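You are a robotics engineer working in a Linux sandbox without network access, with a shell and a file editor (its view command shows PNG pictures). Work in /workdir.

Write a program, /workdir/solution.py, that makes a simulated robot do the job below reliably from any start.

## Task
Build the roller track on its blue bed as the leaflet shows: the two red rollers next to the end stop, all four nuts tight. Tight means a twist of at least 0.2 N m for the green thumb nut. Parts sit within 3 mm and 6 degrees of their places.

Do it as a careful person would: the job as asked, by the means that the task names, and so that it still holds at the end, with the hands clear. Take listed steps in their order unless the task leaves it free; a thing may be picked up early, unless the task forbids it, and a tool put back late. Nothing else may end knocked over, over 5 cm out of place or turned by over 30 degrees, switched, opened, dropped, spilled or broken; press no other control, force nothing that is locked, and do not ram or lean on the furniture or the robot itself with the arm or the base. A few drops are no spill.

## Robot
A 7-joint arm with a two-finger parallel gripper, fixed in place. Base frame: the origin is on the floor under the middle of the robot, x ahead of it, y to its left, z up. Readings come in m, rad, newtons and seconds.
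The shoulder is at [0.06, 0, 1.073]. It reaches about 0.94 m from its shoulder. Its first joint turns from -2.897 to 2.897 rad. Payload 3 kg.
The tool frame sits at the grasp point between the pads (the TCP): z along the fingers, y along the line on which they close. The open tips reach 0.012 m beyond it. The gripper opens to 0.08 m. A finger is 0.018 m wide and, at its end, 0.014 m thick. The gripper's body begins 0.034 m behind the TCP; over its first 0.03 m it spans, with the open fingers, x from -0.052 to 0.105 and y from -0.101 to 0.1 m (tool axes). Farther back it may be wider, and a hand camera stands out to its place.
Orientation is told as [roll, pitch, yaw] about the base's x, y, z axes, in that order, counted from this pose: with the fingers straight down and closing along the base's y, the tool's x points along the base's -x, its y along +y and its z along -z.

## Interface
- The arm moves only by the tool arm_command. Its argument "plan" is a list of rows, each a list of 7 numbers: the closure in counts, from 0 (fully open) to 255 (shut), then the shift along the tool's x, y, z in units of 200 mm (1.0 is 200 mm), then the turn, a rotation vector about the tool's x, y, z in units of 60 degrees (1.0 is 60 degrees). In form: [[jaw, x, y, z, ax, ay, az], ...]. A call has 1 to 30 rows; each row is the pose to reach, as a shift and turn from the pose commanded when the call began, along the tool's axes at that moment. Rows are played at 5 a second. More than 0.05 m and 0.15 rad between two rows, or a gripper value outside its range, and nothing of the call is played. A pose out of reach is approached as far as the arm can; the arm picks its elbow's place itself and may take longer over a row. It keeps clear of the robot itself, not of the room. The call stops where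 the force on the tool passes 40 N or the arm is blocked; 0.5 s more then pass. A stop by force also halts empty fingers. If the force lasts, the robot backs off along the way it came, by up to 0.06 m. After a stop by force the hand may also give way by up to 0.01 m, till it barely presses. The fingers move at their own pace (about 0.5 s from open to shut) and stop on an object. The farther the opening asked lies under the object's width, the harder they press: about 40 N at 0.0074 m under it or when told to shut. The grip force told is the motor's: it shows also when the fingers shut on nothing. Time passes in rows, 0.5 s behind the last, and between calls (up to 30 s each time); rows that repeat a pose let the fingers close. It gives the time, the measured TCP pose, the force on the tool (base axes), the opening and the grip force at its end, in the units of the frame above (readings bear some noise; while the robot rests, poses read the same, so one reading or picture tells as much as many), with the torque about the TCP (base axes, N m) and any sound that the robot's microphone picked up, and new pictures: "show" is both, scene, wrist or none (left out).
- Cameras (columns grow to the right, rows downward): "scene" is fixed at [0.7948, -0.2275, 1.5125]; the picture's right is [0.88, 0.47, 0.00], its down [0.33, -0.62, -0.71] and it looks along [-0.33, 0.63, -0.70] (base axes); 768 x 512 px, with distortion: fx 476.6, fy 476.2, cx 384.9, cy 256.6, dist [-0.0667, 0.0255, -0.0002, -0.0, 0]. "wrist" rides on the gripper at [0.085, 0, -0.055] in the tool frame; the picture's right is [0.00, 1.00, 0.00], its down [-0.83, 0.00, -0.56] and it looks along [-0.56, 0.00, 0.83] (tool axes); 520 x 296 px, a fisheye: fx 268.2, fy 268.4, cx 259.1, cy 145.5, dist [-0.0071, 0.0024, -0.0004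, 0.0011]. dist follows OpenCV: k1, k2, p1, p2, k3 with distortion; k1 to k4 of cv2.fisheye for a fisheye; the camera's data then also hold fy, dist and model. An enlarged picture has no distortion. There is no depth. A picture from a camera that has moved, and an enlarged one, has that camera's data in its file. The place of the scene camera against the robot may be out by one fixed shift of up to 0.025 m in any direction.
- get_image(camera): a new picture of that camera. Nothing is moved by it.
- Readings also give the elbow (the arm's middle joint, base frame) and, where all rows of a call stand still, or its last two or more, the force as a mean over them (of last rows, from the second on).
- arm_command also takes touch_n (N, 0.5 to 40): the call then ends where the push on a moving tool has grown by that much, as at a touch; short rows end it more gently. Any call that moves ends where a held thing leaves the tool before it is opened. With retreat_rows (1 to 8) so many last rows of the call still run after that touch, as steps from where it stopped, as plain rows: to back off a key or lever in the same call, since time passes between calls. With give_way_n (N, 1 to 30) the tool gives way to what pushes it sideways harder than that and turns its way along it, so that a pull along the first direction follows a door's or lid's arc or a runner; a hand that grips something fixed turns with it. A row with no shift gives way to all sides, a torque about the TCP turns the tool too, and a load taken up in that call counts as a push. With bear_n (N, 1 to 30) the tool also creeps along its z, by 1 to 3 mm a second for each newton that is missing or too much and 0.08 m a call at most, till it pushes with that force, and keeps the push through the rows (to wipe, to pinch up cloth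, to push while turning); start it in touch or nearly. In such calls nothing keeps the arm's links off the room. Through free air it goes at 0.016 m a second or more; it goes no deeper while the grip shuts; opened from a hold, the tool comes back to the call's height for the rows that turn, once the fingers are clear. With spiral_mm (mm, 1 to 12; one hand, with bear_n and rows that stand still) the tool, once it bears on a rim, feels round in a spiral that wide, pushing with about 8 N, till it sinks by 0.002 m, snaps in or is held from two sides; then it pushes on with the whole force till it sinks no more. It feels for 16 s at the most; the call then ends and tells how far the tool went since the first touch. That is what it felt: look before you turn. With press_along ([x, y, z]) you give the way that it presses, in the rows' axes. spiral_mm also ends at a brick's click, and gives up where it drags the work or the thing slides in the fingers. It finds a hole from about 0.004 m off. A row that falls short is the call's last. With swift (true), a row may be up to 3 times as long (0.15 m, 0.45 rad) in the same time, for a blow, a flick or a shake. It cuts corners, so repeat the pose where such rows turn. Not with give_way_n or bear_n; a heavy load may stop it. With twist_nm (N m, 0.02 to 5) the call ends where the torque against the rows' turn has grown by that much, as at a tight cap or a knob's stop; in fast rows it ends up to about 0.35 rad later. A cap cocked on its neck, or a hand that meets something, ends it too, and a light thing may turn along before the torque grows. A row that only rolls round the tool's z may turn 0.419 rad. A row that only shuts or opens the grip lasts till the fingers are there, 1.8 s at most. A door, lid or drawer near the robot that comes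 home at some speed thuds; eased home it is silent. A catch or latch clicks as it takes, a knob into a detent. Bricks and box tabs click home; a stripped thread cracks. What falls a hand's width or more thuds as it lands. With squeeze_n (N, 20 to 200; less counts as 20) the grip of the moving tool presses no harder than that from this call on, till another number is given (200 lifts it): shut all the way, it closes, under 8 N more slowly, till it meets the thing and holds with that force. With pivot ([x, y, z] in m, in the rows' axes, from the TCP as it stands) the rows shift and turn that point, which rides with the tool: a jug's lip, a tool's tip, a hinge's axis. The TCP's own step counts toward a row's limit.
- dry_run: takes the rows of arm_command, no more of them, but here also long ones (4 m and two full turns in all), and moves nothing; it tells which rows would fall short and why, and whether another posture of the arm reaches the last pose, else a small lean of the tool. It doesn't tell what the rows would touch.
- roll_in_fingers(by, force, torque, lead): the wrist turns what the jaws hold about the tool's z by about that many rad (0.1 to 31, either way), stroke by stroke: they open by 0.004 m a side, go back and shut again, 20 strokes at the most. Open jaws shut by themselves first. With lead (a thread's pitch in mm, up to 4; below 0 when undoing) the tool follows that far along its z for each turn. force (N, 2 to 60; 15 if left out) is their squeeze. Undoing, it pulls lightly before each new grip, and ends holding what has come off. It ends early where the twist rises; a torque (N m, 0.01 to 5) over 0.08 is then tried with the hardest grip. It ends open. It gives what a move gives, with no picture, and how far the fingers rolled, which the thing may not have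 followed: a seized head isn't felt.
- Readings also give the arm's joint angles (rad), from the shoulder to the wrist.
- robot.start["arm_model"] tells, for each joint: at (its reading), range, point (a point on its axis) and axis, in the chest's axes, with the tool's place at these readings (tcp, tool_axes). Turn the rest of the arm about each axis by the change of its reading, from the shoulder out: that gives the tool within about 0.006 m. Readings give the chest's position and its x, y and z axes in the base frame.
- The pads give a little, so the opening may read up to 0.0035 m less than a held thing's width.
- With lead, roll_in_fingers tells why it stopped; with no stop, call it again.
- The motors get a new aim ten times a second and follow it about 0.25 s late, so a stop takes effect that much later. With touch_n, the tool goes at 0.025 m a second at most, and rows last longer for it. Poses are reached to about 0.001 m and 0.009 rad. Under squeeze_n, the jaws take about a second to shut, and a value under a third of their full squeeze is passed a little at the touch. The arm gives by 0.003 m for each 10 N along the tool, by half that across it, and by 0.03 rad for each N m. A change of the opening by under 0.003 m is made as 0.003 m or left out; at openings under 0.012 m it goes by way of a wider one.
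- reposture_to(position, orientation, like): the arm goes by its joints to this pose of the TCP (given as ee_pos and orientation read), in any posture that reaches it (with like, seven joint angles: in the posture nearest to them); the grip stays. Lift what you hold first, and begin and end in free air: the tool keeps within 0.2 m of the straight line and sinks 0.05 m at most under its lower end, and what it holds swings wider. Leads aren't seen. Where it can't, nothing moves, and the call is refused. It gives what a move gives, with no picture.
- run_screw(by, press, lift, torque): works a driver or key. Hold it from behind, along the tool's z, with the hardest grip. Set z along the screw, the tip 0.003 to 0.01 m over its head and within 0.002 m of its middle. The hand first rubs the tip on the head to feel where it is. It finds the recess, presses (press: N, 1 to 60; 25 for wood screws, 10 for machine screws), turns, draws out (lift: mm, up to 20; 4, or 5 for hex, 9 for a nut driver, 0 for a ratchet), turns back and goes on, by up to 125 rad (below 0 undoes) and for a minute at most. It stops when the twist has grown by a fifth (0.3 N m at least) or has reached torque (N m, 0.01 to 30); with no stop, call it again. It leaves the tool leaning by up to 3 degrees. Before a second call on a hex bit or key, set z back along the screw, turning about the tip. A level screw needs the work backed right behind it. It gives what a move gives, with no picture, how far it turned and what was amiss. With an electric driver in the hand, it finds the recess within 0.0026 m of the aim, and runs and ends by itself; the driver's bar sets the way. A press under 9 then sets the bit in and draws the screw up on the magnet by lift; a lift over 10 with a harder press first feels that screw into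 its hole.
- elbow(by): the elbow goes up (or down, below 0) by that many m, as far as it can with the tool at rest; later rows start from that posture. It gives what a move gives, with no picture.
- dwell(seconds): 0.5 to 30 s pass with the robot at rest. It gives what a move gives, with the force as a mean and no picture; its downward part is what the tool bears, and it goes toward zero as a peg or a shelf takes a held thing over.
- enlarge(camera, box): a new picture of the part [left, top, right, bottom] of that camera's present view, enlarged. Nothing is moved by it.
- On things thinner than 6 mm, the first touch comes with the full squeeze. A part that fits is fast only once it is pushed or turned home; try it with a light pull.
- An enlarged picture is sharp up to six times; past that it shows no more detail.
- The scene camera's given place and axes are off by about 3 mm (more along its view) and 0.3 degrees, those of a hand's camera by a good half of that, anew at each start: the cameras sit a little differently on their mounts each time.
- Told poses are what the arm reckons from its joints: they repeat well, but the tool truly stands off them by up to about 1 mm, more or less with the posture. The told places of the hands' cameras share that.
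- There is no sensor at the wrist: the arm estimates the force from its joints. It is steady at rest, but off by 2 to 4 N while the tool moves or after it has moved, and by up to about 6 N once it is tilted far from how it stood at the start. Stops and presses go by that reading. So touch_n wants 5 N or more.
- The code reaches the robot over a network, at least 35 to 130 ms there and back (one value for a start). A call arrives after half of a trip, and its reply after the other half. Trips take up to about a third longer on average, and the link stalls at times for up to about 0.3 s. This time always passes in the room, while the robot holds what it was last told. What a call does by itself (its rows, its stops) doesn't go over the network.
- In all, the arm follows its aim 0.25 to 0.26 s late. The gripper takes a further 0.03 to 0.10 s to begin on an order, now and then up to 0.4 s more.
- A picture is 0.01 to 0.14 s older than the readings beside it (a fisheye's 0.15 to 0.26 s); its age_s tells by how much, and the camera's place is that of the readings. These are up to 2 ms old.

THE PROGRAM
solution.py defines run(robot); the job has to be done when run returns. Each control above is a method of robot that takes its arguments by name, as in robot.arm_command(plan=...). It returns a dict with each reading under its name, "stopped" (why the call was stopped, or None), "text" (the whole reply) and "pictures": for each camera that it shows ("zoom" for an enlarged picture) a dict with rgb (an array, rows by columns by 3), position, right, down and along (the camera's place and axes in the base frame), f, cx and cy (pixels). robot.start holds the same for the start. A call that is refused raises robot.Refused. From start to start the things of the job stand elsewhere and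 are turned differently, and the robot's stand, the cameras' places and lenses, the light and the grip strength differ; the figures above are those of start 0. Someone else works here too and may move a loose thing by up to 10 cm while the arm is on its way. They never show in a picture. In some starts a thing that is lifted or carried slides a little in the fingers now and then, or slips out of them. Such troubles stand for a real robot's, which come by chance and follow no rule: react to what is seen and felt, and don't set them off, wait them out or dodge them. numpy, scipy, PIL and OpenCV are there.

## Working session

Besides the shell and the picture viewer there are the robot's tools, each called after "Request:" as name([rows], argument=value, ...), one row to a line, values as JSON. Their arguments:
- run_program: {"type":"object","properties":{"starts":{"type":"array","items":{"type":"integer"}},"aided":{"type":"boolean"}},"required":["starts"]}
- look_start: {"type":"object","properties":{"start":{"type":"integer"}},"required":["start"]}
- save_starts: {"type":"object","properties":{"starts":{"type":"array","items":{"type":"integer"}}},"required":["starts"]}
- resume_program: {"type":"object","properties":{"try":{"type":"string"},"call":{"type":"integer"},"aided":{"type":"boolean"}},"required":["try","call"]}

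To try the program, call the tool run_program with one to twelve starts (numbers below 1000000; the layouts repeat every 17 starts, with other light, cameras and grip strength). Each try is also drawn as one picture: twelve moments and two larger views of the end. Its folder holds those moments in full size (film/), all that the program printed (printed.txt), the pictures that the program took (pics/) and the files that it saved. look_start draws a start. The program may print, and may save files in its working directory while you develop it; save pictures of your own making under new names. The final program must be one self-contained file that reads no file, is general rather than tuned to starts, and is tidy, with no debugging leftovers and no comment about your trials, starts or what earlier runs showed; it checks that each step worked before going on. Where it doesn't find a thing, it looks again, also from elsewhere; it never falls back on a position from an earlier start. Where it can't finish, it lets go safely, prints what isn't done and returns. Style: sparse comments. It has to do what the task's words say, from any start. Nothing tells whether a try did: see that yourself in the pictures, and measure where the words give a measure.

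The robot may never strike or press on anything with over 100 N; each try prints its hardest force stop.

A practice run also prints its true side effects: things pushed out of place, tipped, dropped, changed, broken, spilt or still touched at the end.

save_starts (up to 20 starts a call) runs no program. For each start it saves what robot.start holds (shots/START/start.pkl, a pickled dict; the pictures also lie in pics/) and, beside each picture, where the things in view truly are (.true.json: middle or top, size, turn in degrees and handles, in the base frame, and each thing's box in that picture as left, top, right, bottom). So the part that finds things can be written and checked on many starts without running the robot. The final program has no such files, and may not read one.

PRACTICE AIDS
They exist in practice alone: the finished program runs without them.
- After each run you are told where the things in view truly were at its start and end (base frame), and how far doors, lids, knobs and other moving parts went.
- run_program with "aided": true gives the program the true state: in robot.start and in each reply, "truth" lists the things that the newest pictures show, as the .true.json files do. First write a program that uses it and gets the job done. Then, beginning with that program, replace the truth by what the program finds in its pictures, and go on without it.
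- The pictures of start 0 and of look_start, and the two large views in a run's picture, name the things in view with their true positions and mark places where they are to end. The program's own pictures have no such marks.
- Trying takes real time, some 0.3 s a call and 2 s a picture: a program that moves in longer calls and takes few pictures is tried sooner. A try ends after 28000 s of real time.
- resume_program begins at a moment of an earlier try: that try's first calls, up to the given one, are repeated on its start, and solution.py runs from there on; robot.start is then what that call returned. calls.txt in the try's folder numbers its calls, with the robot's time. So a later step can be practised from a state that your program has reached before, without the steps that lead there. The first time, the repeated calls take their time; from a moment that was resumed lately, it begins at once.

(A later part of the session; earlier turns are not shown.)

```bash
cd /workdir; cat src/55_chart.py src/60_eye.py src/65_room.py src/70_grasps.py
```

```text
# ---------------------------------------------------------------- finding things by their colour

WOOD = np.array([4.7, 0.17, -0.37])
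HUES = {"wood": (0.0, 0.0), "grey": (-0.17, 0.30), "red": (0.8, 0.23), "yellow": (0.02, -0.85),
        "blue": (-0.48, 0.65), "green": (-0.6, 0.0)}


def wood_tone(views):
    tones = np.vstack([view.tones(1.0)[::4, ::4].reshape(-1, 3) for view in views])
    tone = WOOD
    for width in (0.2, 0.14, 0.1):
        alike = np.linalg.norm(tones[:, 1:] - tone[1:], axis=1) < width
        tone = np.median(tones[alike], axis=0) if alike.any() else tone
    return tone


def colour_masks(view, wood):
    tones = view.tones(0.7) - wood
    nearest = np.argmin([np.linalg.norm(tones[..., 1:] - hue, axis=2) for hue in HUES.values()], axis=0)
    masks = {colour: nearest == index for index, colour in enumerate(HUES)}
    masks["black"] = (masks["grey"] & (tones[..., 0] < -0.6)) | (masks["wood"] & (tones[..., 0] < -1.4))
    masks["grey"] &= tones[..., 0] > -1.3
    masks["paper"] = ~masks["wood"]
    return masks


def covered(view, parts):
    """The pixels that these parts take up, with a little to spare."""
    mask = np.zeros(view.rgb.shape[:2], np.uint8)
    for part in parts:
        points = part.world(part.kind.skin)
        points = points[view.frames(points, 0)]
        if len(points):
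            dots = np.zeros_like(mask)
            dots[tuple(np.round(view.project(points)[:, ::-1]).astype(int).T)] = 1
            size = 1 + 2 * math.ceil(1.5 * MM / view.pixel_size(points).min())
            mask |= cv2.dilate(dots, np.ones((size, size)))
    return mask > 0


class Chart:
    """The views' colours laid onto level planes over the bench."""

    def __init__(self, views, centre, span, cell=2 * MM):
        self.views, self.cell = views, cell
        self.wood = wood_tone(views)
        self.masks = [colour_masks(view, self.wood) for view in views]
        self.unknown = [~covered(view, view.blinds) for view in views]
        steps = np.arange(-span, span, cell)
        self.places = centre + np.dstack([*np.meshgrid(steps, steps), np.zeros((len(steps),) * 2)])
        self.bare = self.layer("wood", 0.0)
        self.on_bench = cv2.blur(self.bare, (round(0.07 / cell),) * 2) > 0.2

    def cells(self, points):
        return (points - self.places[0, 0])[..., :2] / self.cell

    def clearance(self, points):
        """For each place how far the bench round it is bare and free of these points."""
        free = np.uint8(cv2.blur(self.bare, (3, 3)) > 0.6)
        free[tuple(np.clip(np.round(self.cells(points)), 0, len(free) - 1).astype(int).T[::-1])] = 0
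        return cv2.distanceTransform(free, cv2.DIST_L2, 5) * self.cell

    def explain(self, parts):
        for view, unknown in zip(self.views, self.unknown):
            unknown &= ~covered(view, parts)

    def nearest_views(self, point):
        return sorted((view for view in self.views if view.frames(point)), key=lambda view: view.pixel_size(point))[:4]

    def layer(self, colour, height):
        """For each place the share of the views that show the colour there."""
        points = self.places + height * Z
        total = np.zeros((*points.shape[:2], 2))
        for view, masks, unknown in zip(self.views, self.masks, self.unknown):
            image = np.float32(np.dstack([masks[colour] & unknown, unknown]))
            shown = cv2.remap(image, np.float32(view.project(points)), None, cv2.INTER_LINEAR)
            total += shown * (MM / view.pixel_size(points))[..., None] ** 3
        return np.float32(total[..., 0] / (total[..., 1] + 1e-3))

    def stencil(self, skin):
        """Rewards the colour on a thing's footprint and punishes it in a band around."""
        half = math.ceil((np.abs(skin[:, :2]).max() + 12 * MM) / self.cell)

        def distance(points):
            outside = np.ones((2 * half + 1,) * 2, np.uint8)
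            outside[tuple(np.round(points[:, 1::-1] / self.cell + half).astype(int).T)] = 0
            return cv2.distanceTransform(cv2.medianBlur(outside, 3), cv2.DIST_L2, 3) * self.cell

        low = distance(skin[skin[:, 2] < 0.04])
        inside, band = low == 0, (distance(skin) > 3.5 * MM) & (low < 10.5 * MM)
        return np.float32(inside / inside.sum() - band / band.sum())

    def candidates(self, kind, height, axes, count, within=True):
        """The best matches of the kind's footprint, each with its score."""
        skin = kind.skin @ axes.T
        layer = self.layer(kind.colour, height + (0.015 if kind in (BED, LEAFLET) else 0.7 * skin[:, 2].max()))
        size = np.abs(skin[:, :2]).max(axis=0)
        period, step = (2 * math.pi, 0.06) if kind in (BED, LEAFLET) else (math.pi, min(0.4, 5 * MM / size.max()))
        best, best_yaw = np.zeros_like(layer), np.zeros(layer.shape)
        for yaw in [0.0] if kind in RINGS and axes[2, 2] > 0.9 else np.arange(0, period, step):
            score = cv2.filter2D(layer, -1, self.stencil(skin @ turn(yaw * Z).T), borderType=cv2.BORDER_CONSTANT)
            best_yaw[score > best] = yaw
            best = np.maximum(best, score)
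        best *= self.on_bench & within
        found = []
        while len(found) < count and best.max() > 0.2:
            peak = np.unravel_index(best.argmax(), best.shape)
            spin = turn(best_yaw[peak] * Z)
            found.append((Part(kind, self.places[peak] + height * Z, spin @ axes), float(best[peak])))
            best[(np.abs((self.places - self.places[peak]) @ spin)[..., :2] < size * [1.6, 1] + 9 * MM).all(axis=2)] = 0
        return found


# ---------------------------------------------------------------- the hand camera

class Eye:
    """The camera's pose is reckoned from the tool's, so that the two agree."""

    def __init__(self, arm):
        self.arm, self.mount = arm, np.zeros(6)
        self.lens = View(arm.ask("get_image", camera="wrist")["pictures"]["wrist"])
        self.place = (self.lens.eye - arm.pos) @ arm.axes, arm.axes.T @ self.lens.axes

    def posed(self, view, pos, axes):
        view.told = pos + axes @ self.place[0], axes @ self.place[1]
        view.blinds = [hand_at(pos, axes, self.arm.opening)]
        view.remount(self.mount)
        return view

    def forecast(self, pos, axes):
        return self.posed(copy.copy(self.lens), pos, axes)

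    def picture(self, spot=None):
        """The whole view or, for a spot (a point and a radius), that part enlarged."""
        arm = self.arm
        if spot is None:
            picture = arm.ask("get_image", camera="wrist")["pictures"]["wrist"]
        else:
            view, (point, radius) = self.forecast(arm.pos, arm.axes), spot
            half = int(np.clip(radius / view.pixel_size(point), 43, view.size.min() // 2))
            x, y = (int(middle) for middle in np.clip(view.project(point), half, view.size - half))
            picture = arm.ask("enlarge", camera="wrist", box=[x - half, y - half, x + half, y + half])["pictures"]["zoom"]
        return self.posed(View(picture), arm.pos, arm.axes)

    def calibrate(self, sightings, guess):
        """Finds the camera's mount from sightings (view and pixel) of one point; returns the point and the misses."""
        def misses(values):
            for view, _ in sightings:
                view.remount(values[:6] * MM)
            point = guess + values[6:] * MM
            return np.array([(view.project(point) - pixel) * view.pixel_size(point) for view, pixel in sightings]) / MM

        def costs(values):
            return np.r_[misses(values).ravel() / 0.15, values[:3] / 4, values[3:6] / 4]

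        values = least_squares(costs, np.zeros(9), loss="soft_l1", f_scale=2.0).x
        return values[:6] * MM, guess + values[6:] * MM, np.linalg.norm(misses(values), axis=1) * MM


# ---------------------------------------------------------------- room for the hand

PALM_CORNERS = MM * np.array([(x, side * y, z) for side in (-1, 1) for x, y, z in (
    (21, 94, -34), (-21, 94, -34), (24, 102, -42), (-24, 102, -42), (-52, 35, -44), (110, 14, -49), (110, 14, -83))])


def hand_gap(points, pos, axes, opening):
    """The least distance from the points to the fingers, palm, clamp, camera or wrist."""
    x, y, z = ((points - pos) @ axes / MM).T
    side = np.abs(y) - opening / 2 / MM
    pieces = [
        (np.abs(x) - 9.5, -side, side - np.interp(z, (-23, -5), (26.5, 14.5)), z - 12, -34 - z),
        (np.abs(x) - np.interp(z, (-64, -34), (32, 21)), np.abs(y) - np.interp(z, (-42, -34), (102, 94)), z + 34, -112 - z),
        (np.abs(x + 41) - 11, np.abs(y) - 35, np.abs(z + 63.5) - 19.5),
        (np.abs(x - 70) - 40, np.abs(y) - 14, np.abs(z + 66) - 17),
        (np.hypot(x, y) - np.interp(z, (-170, -160), (60, 90)), z + 112, -300 - z)]
    return min(functools.reduce(np.maximum, piece).min(initial=100) for piece in pieces) * MM


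def part_gap(points, part):
    return (np.abs(part.local(points)) - part.kind.extent).max(axis=1).min(initial=0.1)


def lowest_tip(pos, axes, opening):
    return pos[2] + axes[2, 2] * 12 * MM - abs(axes[2, 0]) * 9 * MM - abs(axes[2, 1]) * (opening / 2 + 14.5 * MM)


def lowest_palm(pos, axes):
    return pos[2] + (PALM_CORNERS @ axes[2]).min()


def underside(part):
    return part.pos[2] + (part.kind.cloud @ part.axes[2]).min()


def tightness(gap):
    return 4 * max(0.0, 1 - gap / (12 * MM)) ** 2


class Room:
    """The surfaces of some things near a place, and the bench under them."""

    def __init__(self, parts, height, near=None, radius=0.3):
        points = np.vstack([np.empty((0, 3)), *(part.world(part.kind.cloud) for part in parts)])
        self.points = points if near is None else points[np.linalg.norm((points - near)[:, :2], axis=1) < radius]
        self.height = height

    def floor_under(self, part):
        local = np.abs(part.local(self.points))
        under = (local[:, :2] < 12 * MM).all(axis=1) & (self.points[:, 2] < underside(part) + MM)
        return self.points[under, 2].max(initial=self.height)

    def rested(self, part):
        """The part, raised as far as it takes to lie on these surfaces."""
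        points = part.world(part.kind.cloud)
        near = self.points[(np.abs(self.points - part.pos) < np.abs(points - part.pos).max(axis=0) + (0.003, 0.003, 1)).all(axis=1)]
        pairs = cKDTree(points[:, :2]).sparse_distance_matrix(cKDTree(near[:, :2]), 2 * MM, output_type="ndarray")
        return Part(part.kind, part.pos + (near[pairs["j"], 2] - points[pairs["i"], 2]).max(initial=0.0) * Z, part.axes)

    def gap(self, pos, axes, opening, held=None):
        lowest = min(lowest_tip(pos, axes, opening), lowest_palm(pos, axes))
        part = held and held.placed(pos, axes)
        points = self.points[self.points[:, 2] > min(lowest, underside(part) if part else lowest) - 0.02]
        gaps = [hand_gap(points, pos, axes, opening), lowest_palm(pos, axes) - self.height]
        return min(gaps + [part_gap(points, part)] if part else gaps)


# ---------------------------------------------------------------- choosing how to hold things

LEAST_GAP = 1.0 * MM
MOST_LEAN = math.radians(48)


def level_axes(part):
    return turn(angle_of(part.axes[:, 0]) * Z)


def is_upright(part):
    return abs(part.axes[2, 2]) > 0.85


def facing_yaw(part):
    """The yaw of the tool along the part that is well inside the wrist's range."""
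    middle = azimuth(part.pos) + sum(YAW_RANGE) / 2
    return middle + wrap(angle_of(part.axes[:, 0]) - middle, math.pi)


def spins(kind):
    return np.arange(24) * math.pi / 12 if kind in RINGS else (0.0, math.pi)


def holds(part, floor):
    """Poses of the tool that grip the part above the floor, each with its cost."""
    kind = part.kind
    rolls = both_ways(8, 15, 20, 24, 27, 30) if kind in ROLLERS else [0.0]
    slides = both_ways(10, 20) if kind in ROLLERS else both_ways(25, 50) if kind is RAIL else [0.0]
    for yaw, roll, pitch in itertools.product(spins(kind), rolls, both_ways(10, 20, 30, 45)):
        axes = part.axes @ tool_axes(yaw, math.radians(roll), math.radians(pitch))
        if lean_of(axes) <= MOST_LEAN and (roll or abs(axes[2, 1]) < 0.2):
            for slide in slides:
                pos = part.at(slide, 0, 0) + (kind.depth - 12 * MM) * axes[:, 2]
                sunk = max(0.0, floor + 1.5 * MM - lowest_tip(pos, axes, kind.width + kind.slack))
                cost = (roll / 25) ** 2 + (pitch / 18) ** 2 + (abs(pitch) / 10 if kind in BARS else 0) + abs(slide) / 20
                yield cost + sunk / (10 * MM), pos + sunk / axes[2, 2] * axes[:, 2], axes


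def squared(held):
    """The held part, in the tool's frame, as the pads line it up."""
    up = unit(held.axes[:, 2] * [1, 0, 1])
    return Part(held.kind, held.pos * [1, 0, 1], np.c_[np.cross(Y, up), Y, up])


def tool_pose(held, target, spin=0.0):
    """Where the tool must be for the held part to lie at the target."""
    axes = target.axes @ turn(spin * Z) @ held.axes.T
    return target.pos - axes @ held.pos, axes


def release_rise(held, target, pos, axes):
    """A keeper is let go above its seat, as the finger tips would meet the rollers."""
    return max(0.0, target.pos[2] - lowest_tip(pos, axes, held.kind.width)) if held.kind is KEEPER else 0.0


def best_placing(held, target, room, near_yaw):
    """The cost and the spin about the target's upright at which the held part is best set there."""
    best = math.inf, None
    options = [(spin, *tool_pose(held, target, spin)) for spin in spins(held.kind)]
    for cost, spin, pos, axes in sorted((0.1 * abs(wrist_yaw(pos, axes) - near_yaw), spin, pos, axes) for spin, pos, axes in options):
        pos = pos + release_rise(held, target, pos, axes) * Z
        if cost < best[0] and reachable(pos, axes, 4 * MM) and reachable(pos + 0.07 * Z, axes, 2 * MM):
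            gap = room.gap(pos, axes, held.kind.width + 2 * MM)
            cost += tightness(gap) + 0.5 * tightness(spare_reach(pos, axes) / 2)
            if gap > 0 and cost < best[0]:
                best = cost, spin
    return best


def best_hold(part, room, near_yaw, use=lambda pos, axes: 0.0):
    """The pose in which the part is best taken, or None; use adds what a hold costs later on."""
    best = math.inf, None
    options = [(cost + 0.1 * abs(wrist_yaw(pos, axes) - near_yaw), pos, axes)
               for cost, pos, axes in holds(part, room.floor_under(part)) if reachable(pos, axes, 5 * MM)]
    for cost, pos, axes in sorted(options, key=lambda option: option[0]):
        if cost >= best[0]:
            break
        gap = math.inf
        for offset in (0 * Z, -0.02 * axes[:, 2], -0.05 * axes[:, 2], 0.015 * Z, 0.04 * Z):
            if gap > LEAST_GAP and cost + tightness(gap) < best[0]:
                gap = min(gap, room.gap(pos + offset, axes, part.kind.width + part.kind.slack))
        cost += tightness(gap) + 0.5 * tightness(spare_reach(pos, axes) / 2)
        if gap > LEAST_GAP and cost < best[0]:
            best = min(best, (cost + use(pos, axes), (pos, axes)), key=lambda option: option[0])
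    return best[1]


def best_stroke(target, room):
    """Where a nut on its stud is turned from, and how far; the tool leans where it must."""
    best, yaws = (0.0, None, None), np.linspace(YAW_RANGE[0] + 0.1, YAW_RANGE[1] - 0.1, 51)
    for pitch in np.radians(both_ways(12, 22, 32)):
        pos = target.pos + (underside(target) + 3 * MM - lowest_tip(target.pos, tool_axes(0, 0, pitch), 0)) * Z
        turns = [tool_axes(azimuth(pos) + yaw, 0, pitch) for yaw in yaws]
        clear = [reachable(pos, axes, 5 * MM) and room.gap(pos, axes, NUT.width + 0.01) > 2.5 * MM for axes in turns]
        for free, run in itertools.groupby(range(len(yaws)), key=clear.__getitem__):
            run = list(run)
            if free and yaws[run[-1]] - yaws[run[0]] > best[0] + 0.25:
                best = yaws[run[-1]] - yaws[run[0]], pos, turns[run[-1]]
        if best[0] > 1.4:
            break
    return best


def tipping_pose(held, bed, room):
    """Where a bar that is held on its side rests across the bed's walls, so that it falls flat when let go."""
    best = LEAST_GAP, None
    for across, yaw, roll in itertools.product(both_ways(12, 24), (-math.pi / 2, math.pi / 2), (-0.84, 0.84)):
        axes = bed.axes @ tool_axes(yaw, roll)
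        part = held.placed(np.zeros(3), axes)
        pos = bed.at(0, across, WALL_TOP) - part.pos + (part.pos[2] - underside(part)) * Z
        if reachable(pos, axes) and reachable(pos + 0.1 * Z, axes):
            gap = min(room.gap(pos, axes, 0.026), room.gap(pos + 0.01 * Z, axes, 0.026, held))
            best = max(best, (gap, (pos, axes)), key=lambda option: option[0])
    return best[1]
```

```bash
cd /workdir; cat src/75_bench.py src/80_hand.py
```

```text
# ---------------------------------------------------------------- what is where

def first_step(kind):
    return next(index for index, seat in enumerate(SEATS) if seat.kind is kind)


def rivals(part, room):
    """The ways in which a thing with this footprint may lie, the usual one first, each with its leeway."""
    kind, axes = part.kind.usual, level_axes(part)

    def lying(kind, level):
        return Part(kind, np.array([*part.pos[:2], room.height + level + kind.half[2]]), axes)

    if kind in ROLLERS:
        guesses, shift, spin = [lying(kind, RACK_AXIS - kind.half[2]), lying(kind, 0.0)], (6, 5, 0.6), (0, 0, 2)
    elif kind in BARS:
        guesses, shift, spin = [lying(kind, STICK_HEIGHT), lying(kind, 0.0), lying(ON_EDGE[kind], 0.0)], (8, 6, 2), (0, 1.2, 1.5)
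    else:
        guesses, shift, spin = [lying(kind, 0.0)], (7, 7, 0.6), (0, 0, 0 if kind in RINGS else 6)
    found = [(guess, freedoms(shift, spin, axes)) for guess in guesses]
    perched = room.rested(guesses[0])
    if perched.pos[2] > guesses[0].pos[2] + 3 * MM:
        found.append((perched, freedoms((*shift[:2], 4), (0, 0 if kind in RINGS else 2, spin[2]), axes)))
    return found


def identify(part, views, room, others):
    """The rival that the views bear out best, with its support."""
    fits = [fit(guess, views, free, others) for guess, free in rivals(part, room)]
    return best_of((found, support - 0.05 * min(rank, 1)) for rank, (found, support) in enumerate(fits))


class Bench:
    """The bed with what is built on it, the fixtures and the loose parts."""

    def __init__(self):
        self.height = NOMINAL_BENCH
        self.bed, self.leaflet, self.chart = None, None, None
        self.stands, self.loose, self.built = [], [], []
        self.doubts, self.failed_holds = [], []

    def on_bed(self, seats):
        return [seat.placed(self.bed.pos, self.bed.axes) for seat in seats]

    def things(self, *without):
        things = [self.bed, self.leaflet, *self.stands, *self.loose, *self.on_bed(self.built)]
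        return [thing for thing in things if thing and thing not in without]

    def solid_things(self, *without):
        return self.things(*self.stands, *without)

    def room(self, near, *without):
        return Room(self.things(*without), self.height, near)

    def open_seats(self):
        """The leaflet's remaining steps. The far bar goes first, as the near one would be in the hand's way."""
        def order(seat):
            return first_step(seat.kind), -flat(self.bed.world(seat.pos) - SHOULDER) * (seat.kind in BARS)
        return sorted((seat for seat in SEATS if seat not in self.built), key=order)

    def find_bed(self, chart):
        guesses = [self.bed] if self.bed else []
        for guess, _ in chart.candidates(BED, 0.0, np.eye(3), 2):
            guesses += [guess, Part(BED, guess.at(16, 0, 0), guess.axes @ turn(math.pi * Z))]
        bed, support = best_of(fit(guess, chart.views, freedoms((12, 8, 2), (0, 0, 3), guess.axes),
                                   [seat.placed(guess.pos, guess.axes) for seat in self.built]) for guess in guesses)
        if support > 0.55:
            self.bed = bed
        return support > 0.55

    def find_leaflet(self, chart):
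        offsets = chart.places - self.bed.pos
        behind = (np.linalg.norm(offsets, axis=2) < 0.4) & (offsets @ heading(azimuth(self.bed.pos)) > 0.05)
        for guess, score in chart.candidates(LEAFLET, 0.0, turn(math.radians(60) * X), 1, behind):
            if score > 0.45:
                self.leaflet, _ = fit(guess, chart.views, freedoms((50, 12, 0), (0, 0, 3), level_axes(guess)), [self.bed])

    def find_loose(self, chart, kind):
        """The likeliest things of this kind, as many as are still to be fitted."""
        wanted, found = sum(seat.kind is kind for seat in self.open_seats()), []
        level = rivals(Part(kind, np.zeros(3), np.eye(3)), Room([], 0.0))[0][0].pos[2]
        for guess, score in chart.candidates(kind, level, np.eye(3), wanted + 3) if wanted else []:
            part, support = identify(guess, chart.nearest_views(guess.pos), self.room(guess.pos), self.solid_things())
            doubt = sum(other.kind.usual is kind and flat(other.pos - part.pos) < 0.01 for other in self.doubts)
            found.append((score + support - 0.2 * doubt, part))
        for merit, part in sorted(found, key=lambda entry: -entry[0]):
            alike = [other for other in self.loose if other.kind.usual is kind]
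            if merit > 0.9 and len(alike) < wanted and all(flat(other.pos - part.pos) > 0.012 for other in alike):
                self.loose.append(part)
                chart.explain([part])

    def take_stock(self, chart, kinds=(RED, RAIL, NUT, STOP, KEEPER, STEEL, SPACER)):
        self.chart, self.loose = chart, []
        if not self.leaflet:
            chart.explain([self.bed])
            self.find_leaflet(chart)
        chart.explain(self.solid_things())
        for kind in kinds:
            self.find_loose(chart, kind)
        for part in self.loose:
            self.note_stand(part)

    def stand_of(self, part):
        """The piece of the rack, or of the sticks, that a part at this height must be lying on."""
        lift = underside(part) - self.height
        if part.kind in ROLLERS and abs(lift + part.kind.half[2] - RACK_AXIS) < 3 * MM:
            return Part(CRADLE, part.pos, level_axes(part))
        if part.kind in BARS and abs(lift - STICK_HEIGHT) < 3 * MM:
            return Part(STICKS, part.pos - part.kind.half[2] * Z, level_axes(part))
        return None

    def note_stand(self, part):
        if stand := self.stand_of(part):
            self.stands = [other for other in self.stands if flat(other.pos - stand.pos) > 0.02] + [stand]

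    def hold_for(self, part, target, near_yaw, *without):
        """The best way to take the part so that it can then be set at the target."""
        there = self.room(target.pos, part, *without)

        def later_cost(pos, axes):
            failures = sum(np.linalg.norm(pos - other) < 8 * MM and abs(axes[:, 1] @ turned[:, 1]) > 0.9
                           and axes[:, 2] @ turned[:, 2] > 0.99 for other, turned in self.failed_holds)
            return failures + best_placing(squared(part.seen_from(pos, axes)), target, there, wrist_yaw(pos, axes))[0]

        return best_hold(part, self.room(part.pos, part, *without), near_yaw, later_cost)

    def stays_free(self, part):
        """Whether the part can be taken from where it lies once the track has grown up to its step."""
        track = [self.bed, *self.on_bed(SEATS[:first_step(part.kind)])]
        fixed = track + self.stands + ([self.leaflet] if self.leaflet else [])
        clear = part_gap(Room(track, self.height).points, part) > 0
        return clear and best_hold(part, Room(fixed, self.height, part.pos), 1.0) is not None

    def places_aside(self, part):
        """Where the part could lie for a while: in the rack, or on bare bench away from other things."""
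        kind, chart = part.kind, self.chart
        if kind in ROLLERS:
            cradles = [stand for stand in self.stands if stand.kind is CRADLE
                       and all(flat(other.pos - stand.pos) > 0.04 for other in self.loose)]
            yield from (Part(kind, cradle.pos, cradle.axes) for cradle in sorted(cradles, key=lambda c: flat(c.pos - SHOULDER)))
        clearance = chart.clearance(Room(self.things(part), self.height).points)
        spots = chart.places[::5, ::5].reshape(-1, 3)
        spots = spots[np.abs(np.linalg.norm((spots - SHOULDER)[:, :2], axis=1) - 0.55) < 0.19]
        yaws = [0.0] if kind in RINGS else np.arange(0, math.pi, 0.1)
        along = np.linspace(-1, 1, 15)[:, None, None] * (kind.extent[0] - kind.extent[1])
        spare = np.array([sample(clearance, chart.cells(spots + along * heading(yaw))).min(axis=0) for yaw in yaws]) - kind.extent[1]
        merit = np.where(spare > 12 * MM, np.minimum(spare, 0.06) - 0.05 * np.linalg.norm(spots - part.pos, axis=1), -math.inf)
        for _ in range(8):
            turned, spot = np.unravel_index(merit.argmax(), merit.shape)
            if np.isfinite(merit[turned, spot]):
                yield Part(kind, np.array([*spots[spot, :2], self.height + kind.half[2]]), turn(yaws[turned] * Z))
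            merit[:, np.linalg.norm(spots - spots[spot], axis=1) < 0.05] = -math.inf


# ---------------------------------------------------------------- moving, looking, taking and setting down

CARRY_HEIGHT = 0.1
SURVEY = [(0.37, 42), (0.37, 12), (0.37, -18), (0.37, -48), (0.65, -55), (0.65, -30), (0.65, -5), (0.65, 20), (0.65, 45)]
DETOURS = [(0.0, 0.0), (0.0, 0.06), (0.06, 0.06), (0.06, 0.14), (0.15, 0.14)]
STANCES = [(yaw, back, 0, 0, 0) for yaw in (-1.6, 0.0, 1.6, 3.1) for back in (0.1, 0.2)] + [
    (1.6, 0.13, 0.35, 0, 0), (1.6, 0.13, -0.35, 0, 0), (0, 0.13, 0, 0.35, 0), (0, 0.13, 0, -0.35, 0),
    (0, 0.12, 0, 0, 0.08), (0, 0.12, 0, 0, -0.08)]


def spots_on(part):
    """Where to look closely at a part: points with the radius round them."""
    length, width, height = part.kind.extent
    if part.kind in RINGS:
        return [(part.pos, width + 0.018)]
    return [(part.world((side * (length - 0.015), 0, max(height - 0.014, 0))), width + 0.024) for side in (-1, 1)]


def fits_jaws(kind, opening):
    return -4 * MM < opening - kind.width < 1.5 * MM


class Worker:
    def __init__(self, robot):
        self.arm = Arm(robot)
        self.eye = Eye(self.arm)
        self.bench = Bench()
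        self.held, self.source = None, None

    @property
    def yaw(self):
        return wrist_yaw(*self.arm.aim)

    def lacking_height(self, pos, axes):
        lows = [lowest_tip(pos, axes, self.arm.opening), lowest_palm(pos, axes)]
        if self.held:
            lows.append(underside(self.held.placed(pos, axes)))
        return max(0.0, self.bench.height + CARRY_HEIGHT - min(lows))

    def tall_room(self):
        return Room([self.bench.leaflet] if self.bench.leaflet else [], self.bench.height)

    def rise(self):
        lack = self.lacking_height(*self.arm.aim)
        if lack > 2 * MM and self.arm.feel(self.arm.aim[0] + lack * Z, force=15.0):
            raise Trouble("the hand was stopped on its way up")

    def go(self, pos, axes):
        """To the pose, or to the height over it at which nothing on the bench is in the way."""
        self.rise()
        start, end = self.arm.aim, (pos + self.lacking_height(pos, axes) * Z, axes)
        room, load = self.tall_room(), (self.arm.opening, self.held)
        least = min(15 * MM, *(room.gap(*pose, *load) - 2 * MM for pose in (start, end)))
        lack = max(self.lacking_height(*pose) for pose in swing(start, end))
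        for up, inward in DETOURS:
            first, last = ((at + (up + lack) * Z - inward * heading(azimuth(at)), held) for at, held in (start, end))
            poses = straight(start, first) + swing(first, last) + straight(last, end)
            if all(spare_reach(*pose) > 0 and room.gap(*pose, *load) > least for pose in poses):
                self.arm.free(poses)
                return self.check_grip()
        raise Trouble("there is no clear way for the hand")

    def check_grip(self):
        if self.held and not fits_jaws(self.held.kind, self.arm.opening):
            raise Trouble(f"the {self.held.kind.name} is not held squarely")

    def vantage(self, spots, axes, others):
        """A pose, if possible with these axes, from which the camera sees all the spots."""
        centres = np.array([point for point, _ in spots])
        points = np.vstack([point + min(radius * 0.6, 0.02) * np.array([X, -X, Y, -Y]) for point, radius in spots])
        room, middle = self.tall_room(), centres.mean(axis=0)
        inward = np.cross(heading(azimuth(middle)), Z)
        for lean, back, side, ahead in itertools.product(
                (0.0, 0.35), (0.1, 0.14, 0.18, 0.23), both_ways(0.04, 0.08, 0.13), (-0.04, 0.0, 0.04, 0.08)):
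            turned = turn(lean * inward) @ axes
            pos = middle + turned @ (ahead, side, -back)
            pos = pos + self.lacking_height(pos, turned) * Z
            view = self.eye.forecast(pos, turned)
            load = [self.held.placed(pos, turned)] if self.held else []
            if (reachable(pos, turned, 3 * MM) and view.frames(points, 8).all() and not hidden(view, points, load, 2 * MM).any()
                    and not hidden(view, centres, others, -MM).any() and room.gap(pos, turned, self.arm.opening, self.held) > 15 * MM):
                return pos, turned
        raise Trouble("there is no place to look from")

    def observe(self, spots, axes, others=(), wide=False):
        if not self.held and self.arm.opening < 0.07:
            self.rise()
            self.arm.set_opening(0.08)
        self.go(*self.vantage(spots, axes, others))
        return [self.eye.picture(spot) for spot in spots + [None] * wide]

    def survey_views(self, bearing):
        self.rise()
        self.arm.set_opening(0.08)
        views = []
        for radius, angle in SURVEY:
            toward = bearing + math.radians(angle)
            self.go(SHOULDER * [1, 1, 0] + radius * heading(toward) + (self.bench.height + 0.3) * Z, tool_axes(toward))
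            views.append(self.eye.picture())
        return views

    def chart(self, views, bearing):
        return Chart(views, SHOULDER * [1, 1, 0] + 0.5 * heading(bearing) + self.bench.height * Z, 0.62)

    def calibrate(self, ring):
        """Sights one ring from many sides, which gives the camera's mount and the bench's height."""
        sightings, top = [], ring.at(0, 0, ring.kind.half[2] / MM)
        for yaw, back, roll, pitch, side in STANCES:
            axes = tool_axes(azimuth(top) + yaw, roll, pitch)
            pos = top + axes @ (0.0, side, -back)
            if reachable(pos, axes) and self.tall_room().gap(pos, axes, 0.08) > 0.02:
                self.go(pos, axes)
                view = self.eye.picture((ring.pos, 0.028))
                seen, support = fit(ring, [view], freedoms((7, 7, 0)), self.bench.solid_things(ring))
                if support > 0.65:
                    sightings.append((view, view.project(seen.pos + top - ring.pos)))
        if len(sightings) < 9:
            return False
        mount, point, misses = self.eye.calibrate(sightings, top)
        if np.median(misses) > 0.35 * MM:
            return False
        self.eye.mount, self.bench.height = mount, point[2] - 2 * ring.kind.half[2]
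        return True

    def examine(self, part, axes):
        """Looks closely at a loose part and corrects what is known of it."""
        bench = self.bench
        others = bench.solid_things(part)
        views = self.observe(spots_on(part), axes, others, wide=part.kind in BARS)
        found, support = identify(part, views, bench.room(part.pos, part), others)
        if support < 0.5:
            bench.doubts.append(part)
            raise Trouble(f"the {part.kind.name} is not where it was seen")
        part.kind, part.pos, part.axes = found.kind, found.pos, found.axes
        bench.note_stand(part)

    def grip(self, part, pos, axes):
        """Takes the part with the tool at this pose and lifts it."""
        arm, kind = self.arm, part.kind
        arm.set_opening(kind.width + kind.slack)
        self.go(pos + self.lacking_height(pos, axes) / axes[2, 2] * axes[:, 2], axes)
        above = pos - (kind.depth + kind.half[2] + 6 * MM) * axes[:, 2]
        if not arm.feel(above):
            arm.trim(above, axes)
            arm.feel(pos)
        if (np.linalg.norm(arm.pos - pos) > 2.5 * MM
                or not fits_jaws(kind, arm.set_opening(0.0, squeeze_n=200.0))):
            self.bench.failed_holds.append((pos, axes))
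            arm.set_opening(kind.width + kind.slack)
            raise Trouble(f"the fingers could not take the {kind.name}")
        self.held, self.source = squared(part.seen_from(arm.pos, arm.axes)), (arm.pos, arm.axes)
        self.bench.loose.remove(part)
        self.rise()
        self.inspect_grip()

    def inspect_grip(self):
        """Sees how the held part sits in the fingers, as it may have slid down."""
        self.check_grip()
        arm, kind = self.arm, self.held.kind
        part, across = squared(self.held).placed(arm.pos, arm.axes), arm.axes[:, 1]
        ahead = unit(np.cross(across, Z))
        free = freedoms((0 if kind in BARS else 0.5, 0.7, 4), (0, 1.5, 0.25), np.c_[ahead, across, np.cross(ahead, across)])
        part, support = fit(part, [self.eye.picture((part.pos, 0.025) if kind in RINGS else None)], free)
        if support < 0.45:
            raise Trouble(f"the {kind.name} has shifted in the fingers")
        self.held = part.seen_from(arm.pos, arm.axes)

    def shortfall(self, target):
        return self.held.placed(self.arm.pos, self.arm.axes).pos[2] - target.pos[2]

    def lower(self, target, spin, entry, allowed):
        """Brings the held part down on the target from entry above it; returns whether it is within allowed of it."""
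        arm = self.arm
        pos, axes = tool_pose(self.held, target, spin)
        self.go(pos, axes)
        self.inspect_grip()
        pos, axes = tool_pose(self.held, target, spin)
        rise = release_rise(self.held, target, pos, axes)
        above, end = pos + (entry + 9 * MM) * Z, pos + (rise or -2.5 * MM) * Z
        if arm.feel(above, axes):
            return False
        arm.trim(above, axes)
        for searching in (True, True, False):
            arm.feel(np.array([*arm.aim[0][:2], end[2]]))
            if self.shortfall(target) > rise + allowed:
                self.inspect_grip()
            if self.shortfall(target) <= rise + allowed:
                return True
            if not (searching and entry):
                return False
            arm.press_and_search()

    def let_go(self, spare=6 * MM):
        opening, self.held = self.held.kind.width + (4 * MM if self.held.kind in ROLLERS else spare), None
        self.arm.set_opening(opening)

    def set_down(self, pos, axes):
        """Lowers the held part until it touches, at about this pose of the tool, and lets go."""
        self.go(pos, axes)
        if not self.arm.feel(pos + 0.015 * Z, axes):
            self.arm.trim(pos + 0.015 * Z, axes)
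            self.arm.feel(pos - 3 * MM * Z)
        if self.arm.pos[2] > pos[2] + 0.012:
            raise Trouble(f"the {self.held.kind.name} could not be set down")
        part = self.held.placed(self.arm.pos, self.arm.axes)
        self.bench.loose.append(part)
        self.let_go()
        self.rise()
        return part
```

```bash
cd /workdir; cat src/85_job.py; cat dev/log.py; cat dev/replay.py
```

```text
# ---------------------------------------------------------------- the job

NUT_TWIST = 0.28
MOST_SETBACKS = 12


def guides(seat):
    """The places on the bed (mm) that take this seat's part, and how far above the seat it meets them."""
    x, y, z = seat.pos / MM
    bottom = z - seat.kind.half[2] / MM
    if seat.kind in ROLLERS:
        return [(x, side * 68, WALL_TOP) for side in (-1, 1)], 14 * MM
    if seat.kind is STOP:
        return [(*pin, WALL_TOP) for pin in PINS], (WALL_TOP - bottom) * MM
    return [(end, y, STUD_TOP) for end in ((-142, 142) if seat.kind in BARS else (x,))], (STUD_TOP - bottom) * MM


class Builder(Worker):
    def find_work(self):
        """Finds the bed, first where the scene camera suggests, then calibrates the hand camera."""
        bench = self.bench
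        scene = View(self.arm.ask("get_image", camera="scene")["pictures"]["scene"])
        overview = Chart([scene], SHOULDER * [1, 1, 0] + bench.height * Z, 0.9, 4 * MM)
        bearings = [azimuth(bed.pos) for bed, _ in overview.candidates(BED, 0.0, np.eye(3), 1)]
        for bearing in bearings + [azimuth(self.arm.pos) + change for change in (0.0, 0.9, -0.9)]:
            chart = self.chart(self.survey_views(bearing), bearing)
            if bench.find_bed(chart):
                break
        else:
            raise Trouble("the bed was not found")
        if abs(wrap(azimuth(bench.bed.pos) - bearing)) > 0.2:
            bearing = azimuth(bench.bed.pos)
            chart = self.chart(self.survey_views(bearing), bearing)
        bench.take_stock(chart, (NUT, SPACER))
        rings = sorted(bench.loose, key=lambda ring: abs(flat(ring.pos - SHOULDER) - 0.55) + 0.3 * (ring.kind is NUT))
        if not any(self.calibrate(ring) for ring in rings):
            raise Trouble("the hand camera could not be calibrated")
        for view in chart.views:
            view.remount(self.eye.mount)
        self.take_stock(self.chart(chart.views, bearing))

    def take_stock(self, chart):
        if not self.bench.find_bed(chart):
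            raise Trouble("the bed was not found")
        self.bench.take_stock(chart)

    def survey(self):
        bearing = azimuth(self.bench.bed.pos)
        self.take_stock(self.chart(self.survey_views(bearing), bearing))

    def locate_bed(self, places, axes):
        bench = self.bench
        views = self.observe([(bench.bed.at(*place), 0.026) for place in places], axes, wide=True)
        others = bench.solid_things(bench.bed) + ([self.held.placed(self.arm.pos, self.arm.axes)] if self.held else [])
        level = Part(BED, np.array([*bench.bed.pos[:2], bench.height]), level_axes(bench.bed))
        bed, support = fit(level, views, freedoms((3, 3, 1), (0.1, 0.1, 0.8)), others)
        if support < 0.5:
            raise Trouble("the bed is not where it was seen")
        bench.bed = bed

    def take(self, part, target):
        """Lifts the part if it can be held so as to reach the target; returns whether it was."""
        bench = self.bench
        if hold := bench.hold_for(part, target, self.yaw):
            self.examine(part, hold[1])
            if part.kind is target.kind and (hold := bench.hold_for(part, target, self.yaw)):
                self.grip(part, *hold)
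        return self.held is not None

    def put_at(self, place):
        _, spin = best_placing(self.held, place, self.bench.room(place.pos), self.yaw)
        if spin is not None:
            self.set_down(*tool_pose(self.held, place, spin))
        return spin is not None

    def move_aside(self, part):
        for place in self.bench.places_aside(part):
            if self.bench.stays_free(place) and self.take(part, place):
                if self.put_at(place):
                    return
                break
        raise Trouble(f"the {part.kind.name} could not be moved aside")

    def tip_over(self, part):
        """Lays a bar that lies on edge flat across the bare bed."""
        bench = self.bench
        there = bench.room(bench.bed.pos, part)
        hold = best_hold(part, bench.room(part.pos, part), self.yaw,
                         lambda pos, axes: 0.0 if tipping_pose(squared(part.seen_from(pos, axes)), bench.bed, there) else math.inf)
        if not hold:
            raise Trouble(f"the {part.kind.name} cannot be turned over")
        self.grip(part, *hold)
        pose = tipping_pose(self.held, bench.bed, there)
        if not pose:
            raise Trouble(f"there is no room to turn the {part.kind.name} over")
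        self.go(*pose)
        self.arm.feel(pose[0] - 1.5 * MM * Z, pose[1])
        tilted = self.held.placed(self.arm.pos, self.arm.axes)
        if underside(tilted) > bench.height + (WALL_TOP + 4) * MM:
            raise Trouble(f"the {part.kind.name} did not reach the bed")
        self.let_go(14 * MM)
        self.arm.feel(self.arm.aim[0] - 0.025 * self.arm.axes[:, 2], force=10.0)
        part.kind, part.axes = part.kind.usual, level_axes(tilted)
        part.pos = np.array([*tilted.pos[:2], bench.height + WALL_TOP * MM + part.kind.half[2]])
        bench.loose.append(part)

    def prepare(self):
        """While the bed is bare, deals with parts that could not be taken later on."""
        bench = self.bench
        for part in list(bench.loose):
            if part.kind in BARS and not bench.stand_of(part):
                self.examine(part, tool_axes(facing_yaw(part)))
            if part.kind is not part.kind.usual:
                self.tip_over(part)
            if part.kind not in ROLLERS and not bench.stays_free(part):
                self.move_aside(part)

    def fetch(self, seat):
        """Lifts a part for the seat, after moving aside what is in the way."""
        bench, [target] = self.bench, self.bench.on_bed([seat])
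        parts = sorted((part for part in bench.loose if part.kind is seat.kind), key=lambda part: flat(part.pos - SHOULDER))
        if any(self.take(part, target) for part in parts):
            return
        for part in parts:
            others = sorted((other for other in bench.loose if other is not part), key=lambda other: flat(other.pos - part.pos))
            for other in others[:3]:
                if bench.hold_for(part, target, self.yaw, other):
                    self.move_aside(other)
                    if self.take(part, target):
                        return
        raise Trouble(f"no {seat.kind.name} can be taken" if parts else f"no {seat.kind.name} was found")

    def insert(self, seat):
        bench, (places, entry) = self.bench, guides(seat)
        for _ in range(3):
            [target] = bench.on_bed([seat])
            _, spin = best_placing(self.held, target, bench.room(target.pos), self.yaw)
            if spin is None:
                raise Trouble(f"there is no room to fit the {seat.kind.name}")
            self.locate_bed(places, tool_pose(self.held, target, spin)[1])
            if self.lower(*bench.on_bed([seat]), spin, entry, 9 * MM if seat.kind is NUT else 1.6 * MM):
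                return self.let_go()
            self.rise()
        raise Trouble(f"the {seat.kind.name} did not go into its place")

    def tighten(self, seat):
        """Runs the nut down in strokes, until it also resists a slow twist."""
        arm, [target] = self.arm, self.bench.on_bed([seat])
        stroke, pos, axes = best_stroke(target, self.bench.room(target.pos))
        if stroke < 0.5:
            raise Trouble("there is no room to turn the nut")
        self.rise()
        arm.set_opening(NUT.width + 10 * MM)
        self.go(pos, axes)
        if arm.feel(pos, axes):
            raise Trouble("the fingers did not get round the nut")
        turned, resisted = 0.0, False
        while turned < 70:
            arm.trim(pos, axes)
            if not fits_jaws(NUT, arm.set_opening(0.0, squeeze_n=32.0)):
                arm.set_opening(NUT.width + 10 * MM)
                raise Trouble("the nut is not on its stud")
            start = self.yaw
            tight = resisted and arm.screw(0.45, 0.03, twist_nm=NUT_TWIST)
            resisted = not tight and arm.screw(stroke - (start - self.yaw), feed=MM / math.tau, twist_nm=NUT_TWIST)
            arm.set_opening(NUT.width + 10 * MM)
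            if tight:
                return
            turned += max(start - self.yaw, 0.5)
            arm.screw(self.yaw - start)
            arm.move(pos, axes)
        raise Trouble("the nut does not get tight")

    def is_seated(self, seat):
        [target] = self.bench.on_bed([seat])
        others = self.bench.solid_things()
        views = self.observe(spots_on(target), tool_axes(split_axes(self.arm.axes)[1]), wide=seat.kind in BARS)
        free = freedoms((1, 1, 4), (0, 0 if seat.kind in RINGS else 1.5, 0 if seat.kind in RINGS else 0.5), target.axes)
        part, support = fit(target, views, free, others)
        ends = np.array([(side * seat.kind.extent[0], 0, 0) for side in (-1, 1)])
        return support > 0.55 and np.linalg.norm(part.world(ends) - target.world(ends), axis=1).max() < 2.6 * MM

    def fill(self, seat):
        self.fetch(seat)
        self.insert(seat)
        if seat.kind is NUT:
            self.tighten(seat)
        if not self.is_seated(seat):
            raise Trouble(f"the {seat.kind.name} does not sit in its place")
        self.bench.built.append(seat)

    def unload(self):
        """Sets down what is still in the hand, if possible where it was taken."""
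        if self.held and self.arm.opening < 2 * MM:
            self.held = None
        if self.held:
            try:
                self.set_down(*self.source)
            except Trouble:
                if self.held and not any(map(self.put_at, self.bench.places_aside(self.held.placed(*self.source)))):
                    raise

    def build(self):
        bench, setbacks, unsure = self.bench, 0, False
        self.find_work()
        while bench.open_seats() and setbacks <= MOST_SETBACKS:
            try:
                if unsure:
                    self.unload()
                    self.survey()
                    unsure = False
                if not bench.built:
                    self.prepare()
                self.fill(bench.open_seats()[0])
            except Trouble as trouble:
                print(f"Setback: {trouble}.")
                setbacks, unsure = setbacks + 1, True


def run(robot):
    Builder(robot).build()

# ---- dev logging
import pickle, time, traceback, sys
LOG = open('log.txt', 'w'); CALLS = open('moves.txt', 'w'); T0 = time.time(); NCALL = [0]; TRUTH = [[]]; DUMP = open('fits.pkl', 'wb'); SEEN = {}
def fm(v, d=1): return '(' + ' '.join(f'{x:.{d}f}' for x in np.ravel(v)) + ')'
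def say(*a):
    print(f'[{NCALL[0]}]', *a, file=LOG, flush=True); print('##', *a, file=CALLS, flush=True)
_ask = Arm.ask
def _logged(self, name, **arguments):
    r = _ask(self, name, **arguments); NCALL[0] += 1
    if r.get('truth'): TRUTH[0] = r['truth']
    if 'ee_pos' not in r: return r
    opts = ' '.join(f'{k}={v:.3g}' if isinstance(v, float) else f'{k}' for k, v in arguments.items() if k != 'plan')
    extra = [l for l in r['text'].split('\n') if not l.startswith(('time', 'ee_pos', 'orientation', 'ft_', 'opening', 'grip_force', 'joint', 'elbow', 'chest', 'mean force', 'stopped in', 'stops so far'))]
    why = (r['stopped'] or '').replace('the force on the tool changed by as much as was asked', 'TOUCH').split('; the commanded')[0].replace('stopped in ', '')
    line_ = f"{NCALL[0]} t{r['time']:.0f} {name[:4]}{len(arguments.get('plan', []))} {opts} p{fm(np.array(r['ee_pos']) * 1e3)} o{fm(np.degrees(r['orientation']))} F{fm(r['ft_force'])} T{fm(r['ft_torque'], 2)} op{r['opening'] * 1e3:.1f}/{r['grip_force']:.0f} {why} " + ' '.join(extra)
    print(line_, file=CALLS, flush=True)
    if extra or (why and 'TOUCH' not in why and 'torque grew' not in why): print('   !', f'[{NCALL[0]}]', why[:150], ' '.join(extra)[:200], file=LOG, flush=True)
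    return r
Arm.ask = _logged
def overlay(view, parts, others):
    im = np.ascontiguousarray(np.clip(view.rgb[..., ::-1] * (110 / max(view.rgb.mean(), 40)), 0, 255).astype(np.uint8))
    for p in parts:
        e = p.outline(view, [o for o in others if o is not p], 250)
        if not len(e): continue
        px, n, c = match_edges(view, p, e, .6e-3); q = view.project(p.world(e[:, :3]))
        ok = (np.linalg.norm(px - q, axis=1) < 2 * np.maximum(.2e-3 / view.pixel_size(p.world(e[:, :3])), .7)) & (c > .1)
        for (x, y), o in zip(q, ok): cv2.circle(im, (int(x * 16), int(y * 16)), 12, (0, 255, 0) if o else (0, 0, 255), -1, cv2.LINE_AA, 4)
    return im
_fit = fit
def pack(p): return (p.kind.name + '!' * (p.kind is not p.kind.usual), p.pos, p.axes, p.kind.solids[0].low[1] if p.kind.name == 'hand' else 0)
def vid(v):
    key = getattr(v, 'key', None)
    if key is None:
        key = v.key = len(SEEN); SEEN[key] = 1
        pickle.dump(('rgb', key, cv2.imencode('.png', v.rgb)[1]), DUMP)
    d = {k: x for k, x in v.__dict__.items() if k not in ('rgb', 'blinds')}; d['blinds'] = [pack(b) for b in v.blinds]
    return d
def true_of(p, truth=None):
    word = {'bed': 'track bed', 'red roller': 'red brake'}.get(p.kind.name, p.kind.name)
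    T = [np.array(t['centre']) for t in truth or TRUTH[0] if word in t['name'] and 'centre' in t]
    if p.kind is BED: T = [t - p.axes @ [0.0162, 0, 0.0435] for t in T]
    T = [t for t in T if np.linalg.norm(t - p.pos) < 0.03]
    return min(T, key=lambda t: np.linalg.norm(t - p.pos)) if T else None
def err(p):
    t = true_of(p)
    return '' if t is None else 'E' + fm((p.pos - t) @ p.axes * 1e3)
def fit(part, views, free, others=()):
    p, q = _fit(part, views, free, others)
    f = sys._getframe(1)
    while f.f_code.co_name.startswith(('<', 'identify', 'best_of')): f = f.f_back
    who = f.f_code.co_name
    pickle.dump(('fit', NCALL[0], who, pack(part), [vid(v) for v in views], free, [pack(o) for o in others], pack(p), q, true_of(p, START[0] if who.startswith('find_') else None)), DUMP); DUMP.flush()
    if not who.startswith(('find_', 'calibrate')):
        d = (p.pos - part.pos) @ part.axes * 1e3; r = np.degrees(rotvec(part.axes.T @ p.axes))
        say(f'  {who} {part.kind.name[:6]}{'!' * (p.kind is not p.kind.usual)} z{(p.pos[2] - .74) * 1e3:.0f} q{q:.2f} d{fm(d)} r{fm(r)} {err(p) or fm(p.pos * 1e3)}')
        for i, v in enumerate(views): cv2.imwrite(f'fit_{NCALL[0]:04d}_{who[:7]}_{part.kind.name[:3]}{i}.jpg', overlay(v, [p], others), [1, 80])
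    return p, q
def traced(cls, name, describe=None):
    old = getattr(cls, name)
    def new(self, *a, **k):
        if describe is None: say(name, *[f'{x.kind.name} {fm(x.pos * 1e3, 0)}' for x in a if isinstance(x, Part)], f'real{time.time() - T0:.0f}')
        r = old(self, *a, **k)
        if describe: say(name, describe(self, r, *a))
        return r
    setattr(cls, name, new)
for name in ('fill', 'move_aside', 'tip_over', 'unload', 'tighten'): traced(Builder, name)
_init = Trouble.__init__
Trouble.__init__ = lambda s, m: say('TROUBLE', m) or _init(s, m)
traced(Eye, 'calibrate', lambda s, r, *a: f'mount{fm(r[0] * 1e3)} point{fm(r[1] * 1e3)} miss{fm(r[2] * 1e3, 2)}')
traced(Bench, 'take_stock', lambda s, r, *a: f'bed{fm(s.bed.pos * 1e3)} yaw{math.degrees(angle_of(s.bed.axes[:, 0])):.1f} leaf{s.leaflet and fm(s.bed.local(s.leaflet.pos) * 1e3, 0)} ' + ' '.join(p.kind.name[:2] + fm(p.pos * 1e3, 0) for p in s.loose) + f' real{time.time() - T0:.0f}')
traced(Worker, 'grip', lambda s, r, p, pos, axes: f'lean{math.degrees(lean_of(axes)):.0f} yaw{wrist_yaw(pos, axes):.1f} held{fm(s.held.pos * 1e3)} op{s.arm.opening * 1e3:.1f} grip{s.arm.reply["grip_force"]:.0f}')
traced(Worker, 'lower', lambda s, r, t, *a: f'{r} off{fm((s.held.placed(s.arm.pos, s.arm.axes).pos - t.pos) @ t.axes * 1e3)} F{fm(s.arm.force)}')
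_run = run
START = [None]
def run(robot):
    START[0] = robot.start.get('truth')
    try: _run(robot)
    except Exception: say('CRASH', traceback.format_exc()[-500:]); print('crash', traceback.format_exc()[-80:])
    say('END', f'real{time.time() - T0:.0f}')
import pickle, glob, sys, time, os
exec(''.join(open(f).read() for f in sorted(glob.glob('/workdir/src/*.py'))))
np.set_printoptions(precision=2, suppress=True, linewidth=200)
KINDS = {k.name: k for k in (BED, STEEL, RED, KEEPER, RAIL, SPACER, NUT, STOP, LEAFLET, CRADLE, STICKS)}; KINDS.update({k.name + '!': e for k, e in ON_EDGE.items()})
def fm(v, d=1): return '(' + ' '.join(f'{x:.{d}f}' for x in np.ravel(v)) + ')'
def unpack(t):
    if t[0] == 'hand': return Part(hand_kind(round(abs(t[3]) / MM * 2) / 2 if t[3] > 0 else round((abs(t[3]) / MM - 15) * 2) / 2), t[1], t[2])
    return Part(KINDS[t[0]], t[1], t[2])
def records(run, whos=None):
    rgb = {}
    with open(f'/workdir/runs/{run}/fits.pkl', 'rb') as f:
        while True:
            try: r = pickle.load(f)
            except Exception: return
            if r[0] == 'rgb': rgb[r[1]] = r[2]; continue
            _, call, who, part, views, free, others, res, q, truth = r
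            if whos and not who.startswith(whos): continue
            V = []
            for d in views:
                v = View.__new__(View); v.__dict__.update(d); v.rgb = cv2.imdecode(rgb[d['key']], 1); v.blinds = [unpack(b) for b in d['blinds']]; V.append(v)
            yield dict(call=call, who=who, part=unpack(part), views=V, free=free, others=[unpack(o) for o in others], res=unpack(res), q=q, truth=truth)
def overlay(view, parts, others=(), s=1, dots=True):
    im = np.ascontiguousarray(np.clip(view.rgb[..., ::-1] * (110 / max(view.rgb.mean(), 40)), 0, 255).astype(np.uint8))
    if s != 1: im = cv2.resize(im, None, fx=s, fy=s, interpolation=cv2.INTER_CUBIC)
    for p in parts if dots else []:
        e = p.outline(view, [o for o in others if o is not p], 250)
        if not len(e): continue
        px, n, c = match_edges(view, p, e, .6e-3); q = view.project(p.world(e[:, :3]))
        ok = (np.linalg.norm(px - q, axis=1) < 2 * np.maximum(.2e-3 / view.pixel_size(p.world(e[:, :3])), .7)) & (c > .1)
        for (x, y), o in zip(q, ok): cv2.circle(im, (int(((x + .5) * s - .5) * 16), int(((y + .5) * s - .5) * 16)), 12, (0, 255, 0) if o else (0, 0, 255), -1, cv2.LINE_AA, 4)
    return im
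def mont(ims, cols, path='/workdir/tmp/a.png'):
    h = max(i.shape[0] for i in ims); w = max(i.shape[1] for i in ims); rows = -(-len(ims) // cols)
    out = np.zeros((rows * h, cols * w, 3), np.uint8)
    for k, i in enumerate(ims): out[k // cols * h:k // cols * h + i.shape[0], k % cols * w:k % cols * w + i.shape[1]] = i
    cv2.imwrite(path, out)
import json
def layout(k):
    """Bench as surveyed, with the survey views."""
    d = glob.glob(f'/workdir/runs/0[12][90]_start{340 + k}')[0]
    s = pickle.load(open(d + '/bench.pkl', 'rb')); rgb = {}
    with open(d + '/fits.pkl', 'rb') as f:
        while True:
            try: r = pickle.load(f)
            except Exception: break
            if r[0] == 'rgb': rgb[r[1]] = r[2]
    V = []
    for e in s['views']:
        v = View.__new__(View); v.__dict__.update(e); v.rgb = cv2.imdecode(rgb[e['key']], 1); v.blinds = [unpack(b) for b in e['blinds']]; V.append(v)
    b = Bench(); b.height = s['height']; b.bed = unpack(s['bed']); b.leaflet = unpack(s['leaflet']); b.loose = [unpack(p) for p in s['loose']]
    return b, V
def truths(k):
    T = json.load(open(f'/workdir/shots/{k}/pics/000_scene.true.json')); T = T if isinstance(T, list) else T['things']
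    out = []
    for t in T:
        kind = [v for n, v in {'steel': STEEL, 'red': RED, 'keeper': KEEPER, 'rail': RAIL, 'spacer': SPACER, 'stop': STOP, 'nut': NUT, 'bed': BED}.items() if n in t['name']]
        if not kind: continue
        y = math.radians(t['yaw'] + (90 if kind[0] in (STEEL, RED, STOP) else 0)); p = np.array(t['centre'], float)
        if kind[0] is BED: p[2] = .74; p -= .0162 * heading(y)
        out.append(Part(kind[0], p, turn(y * Z)))
    return out
```

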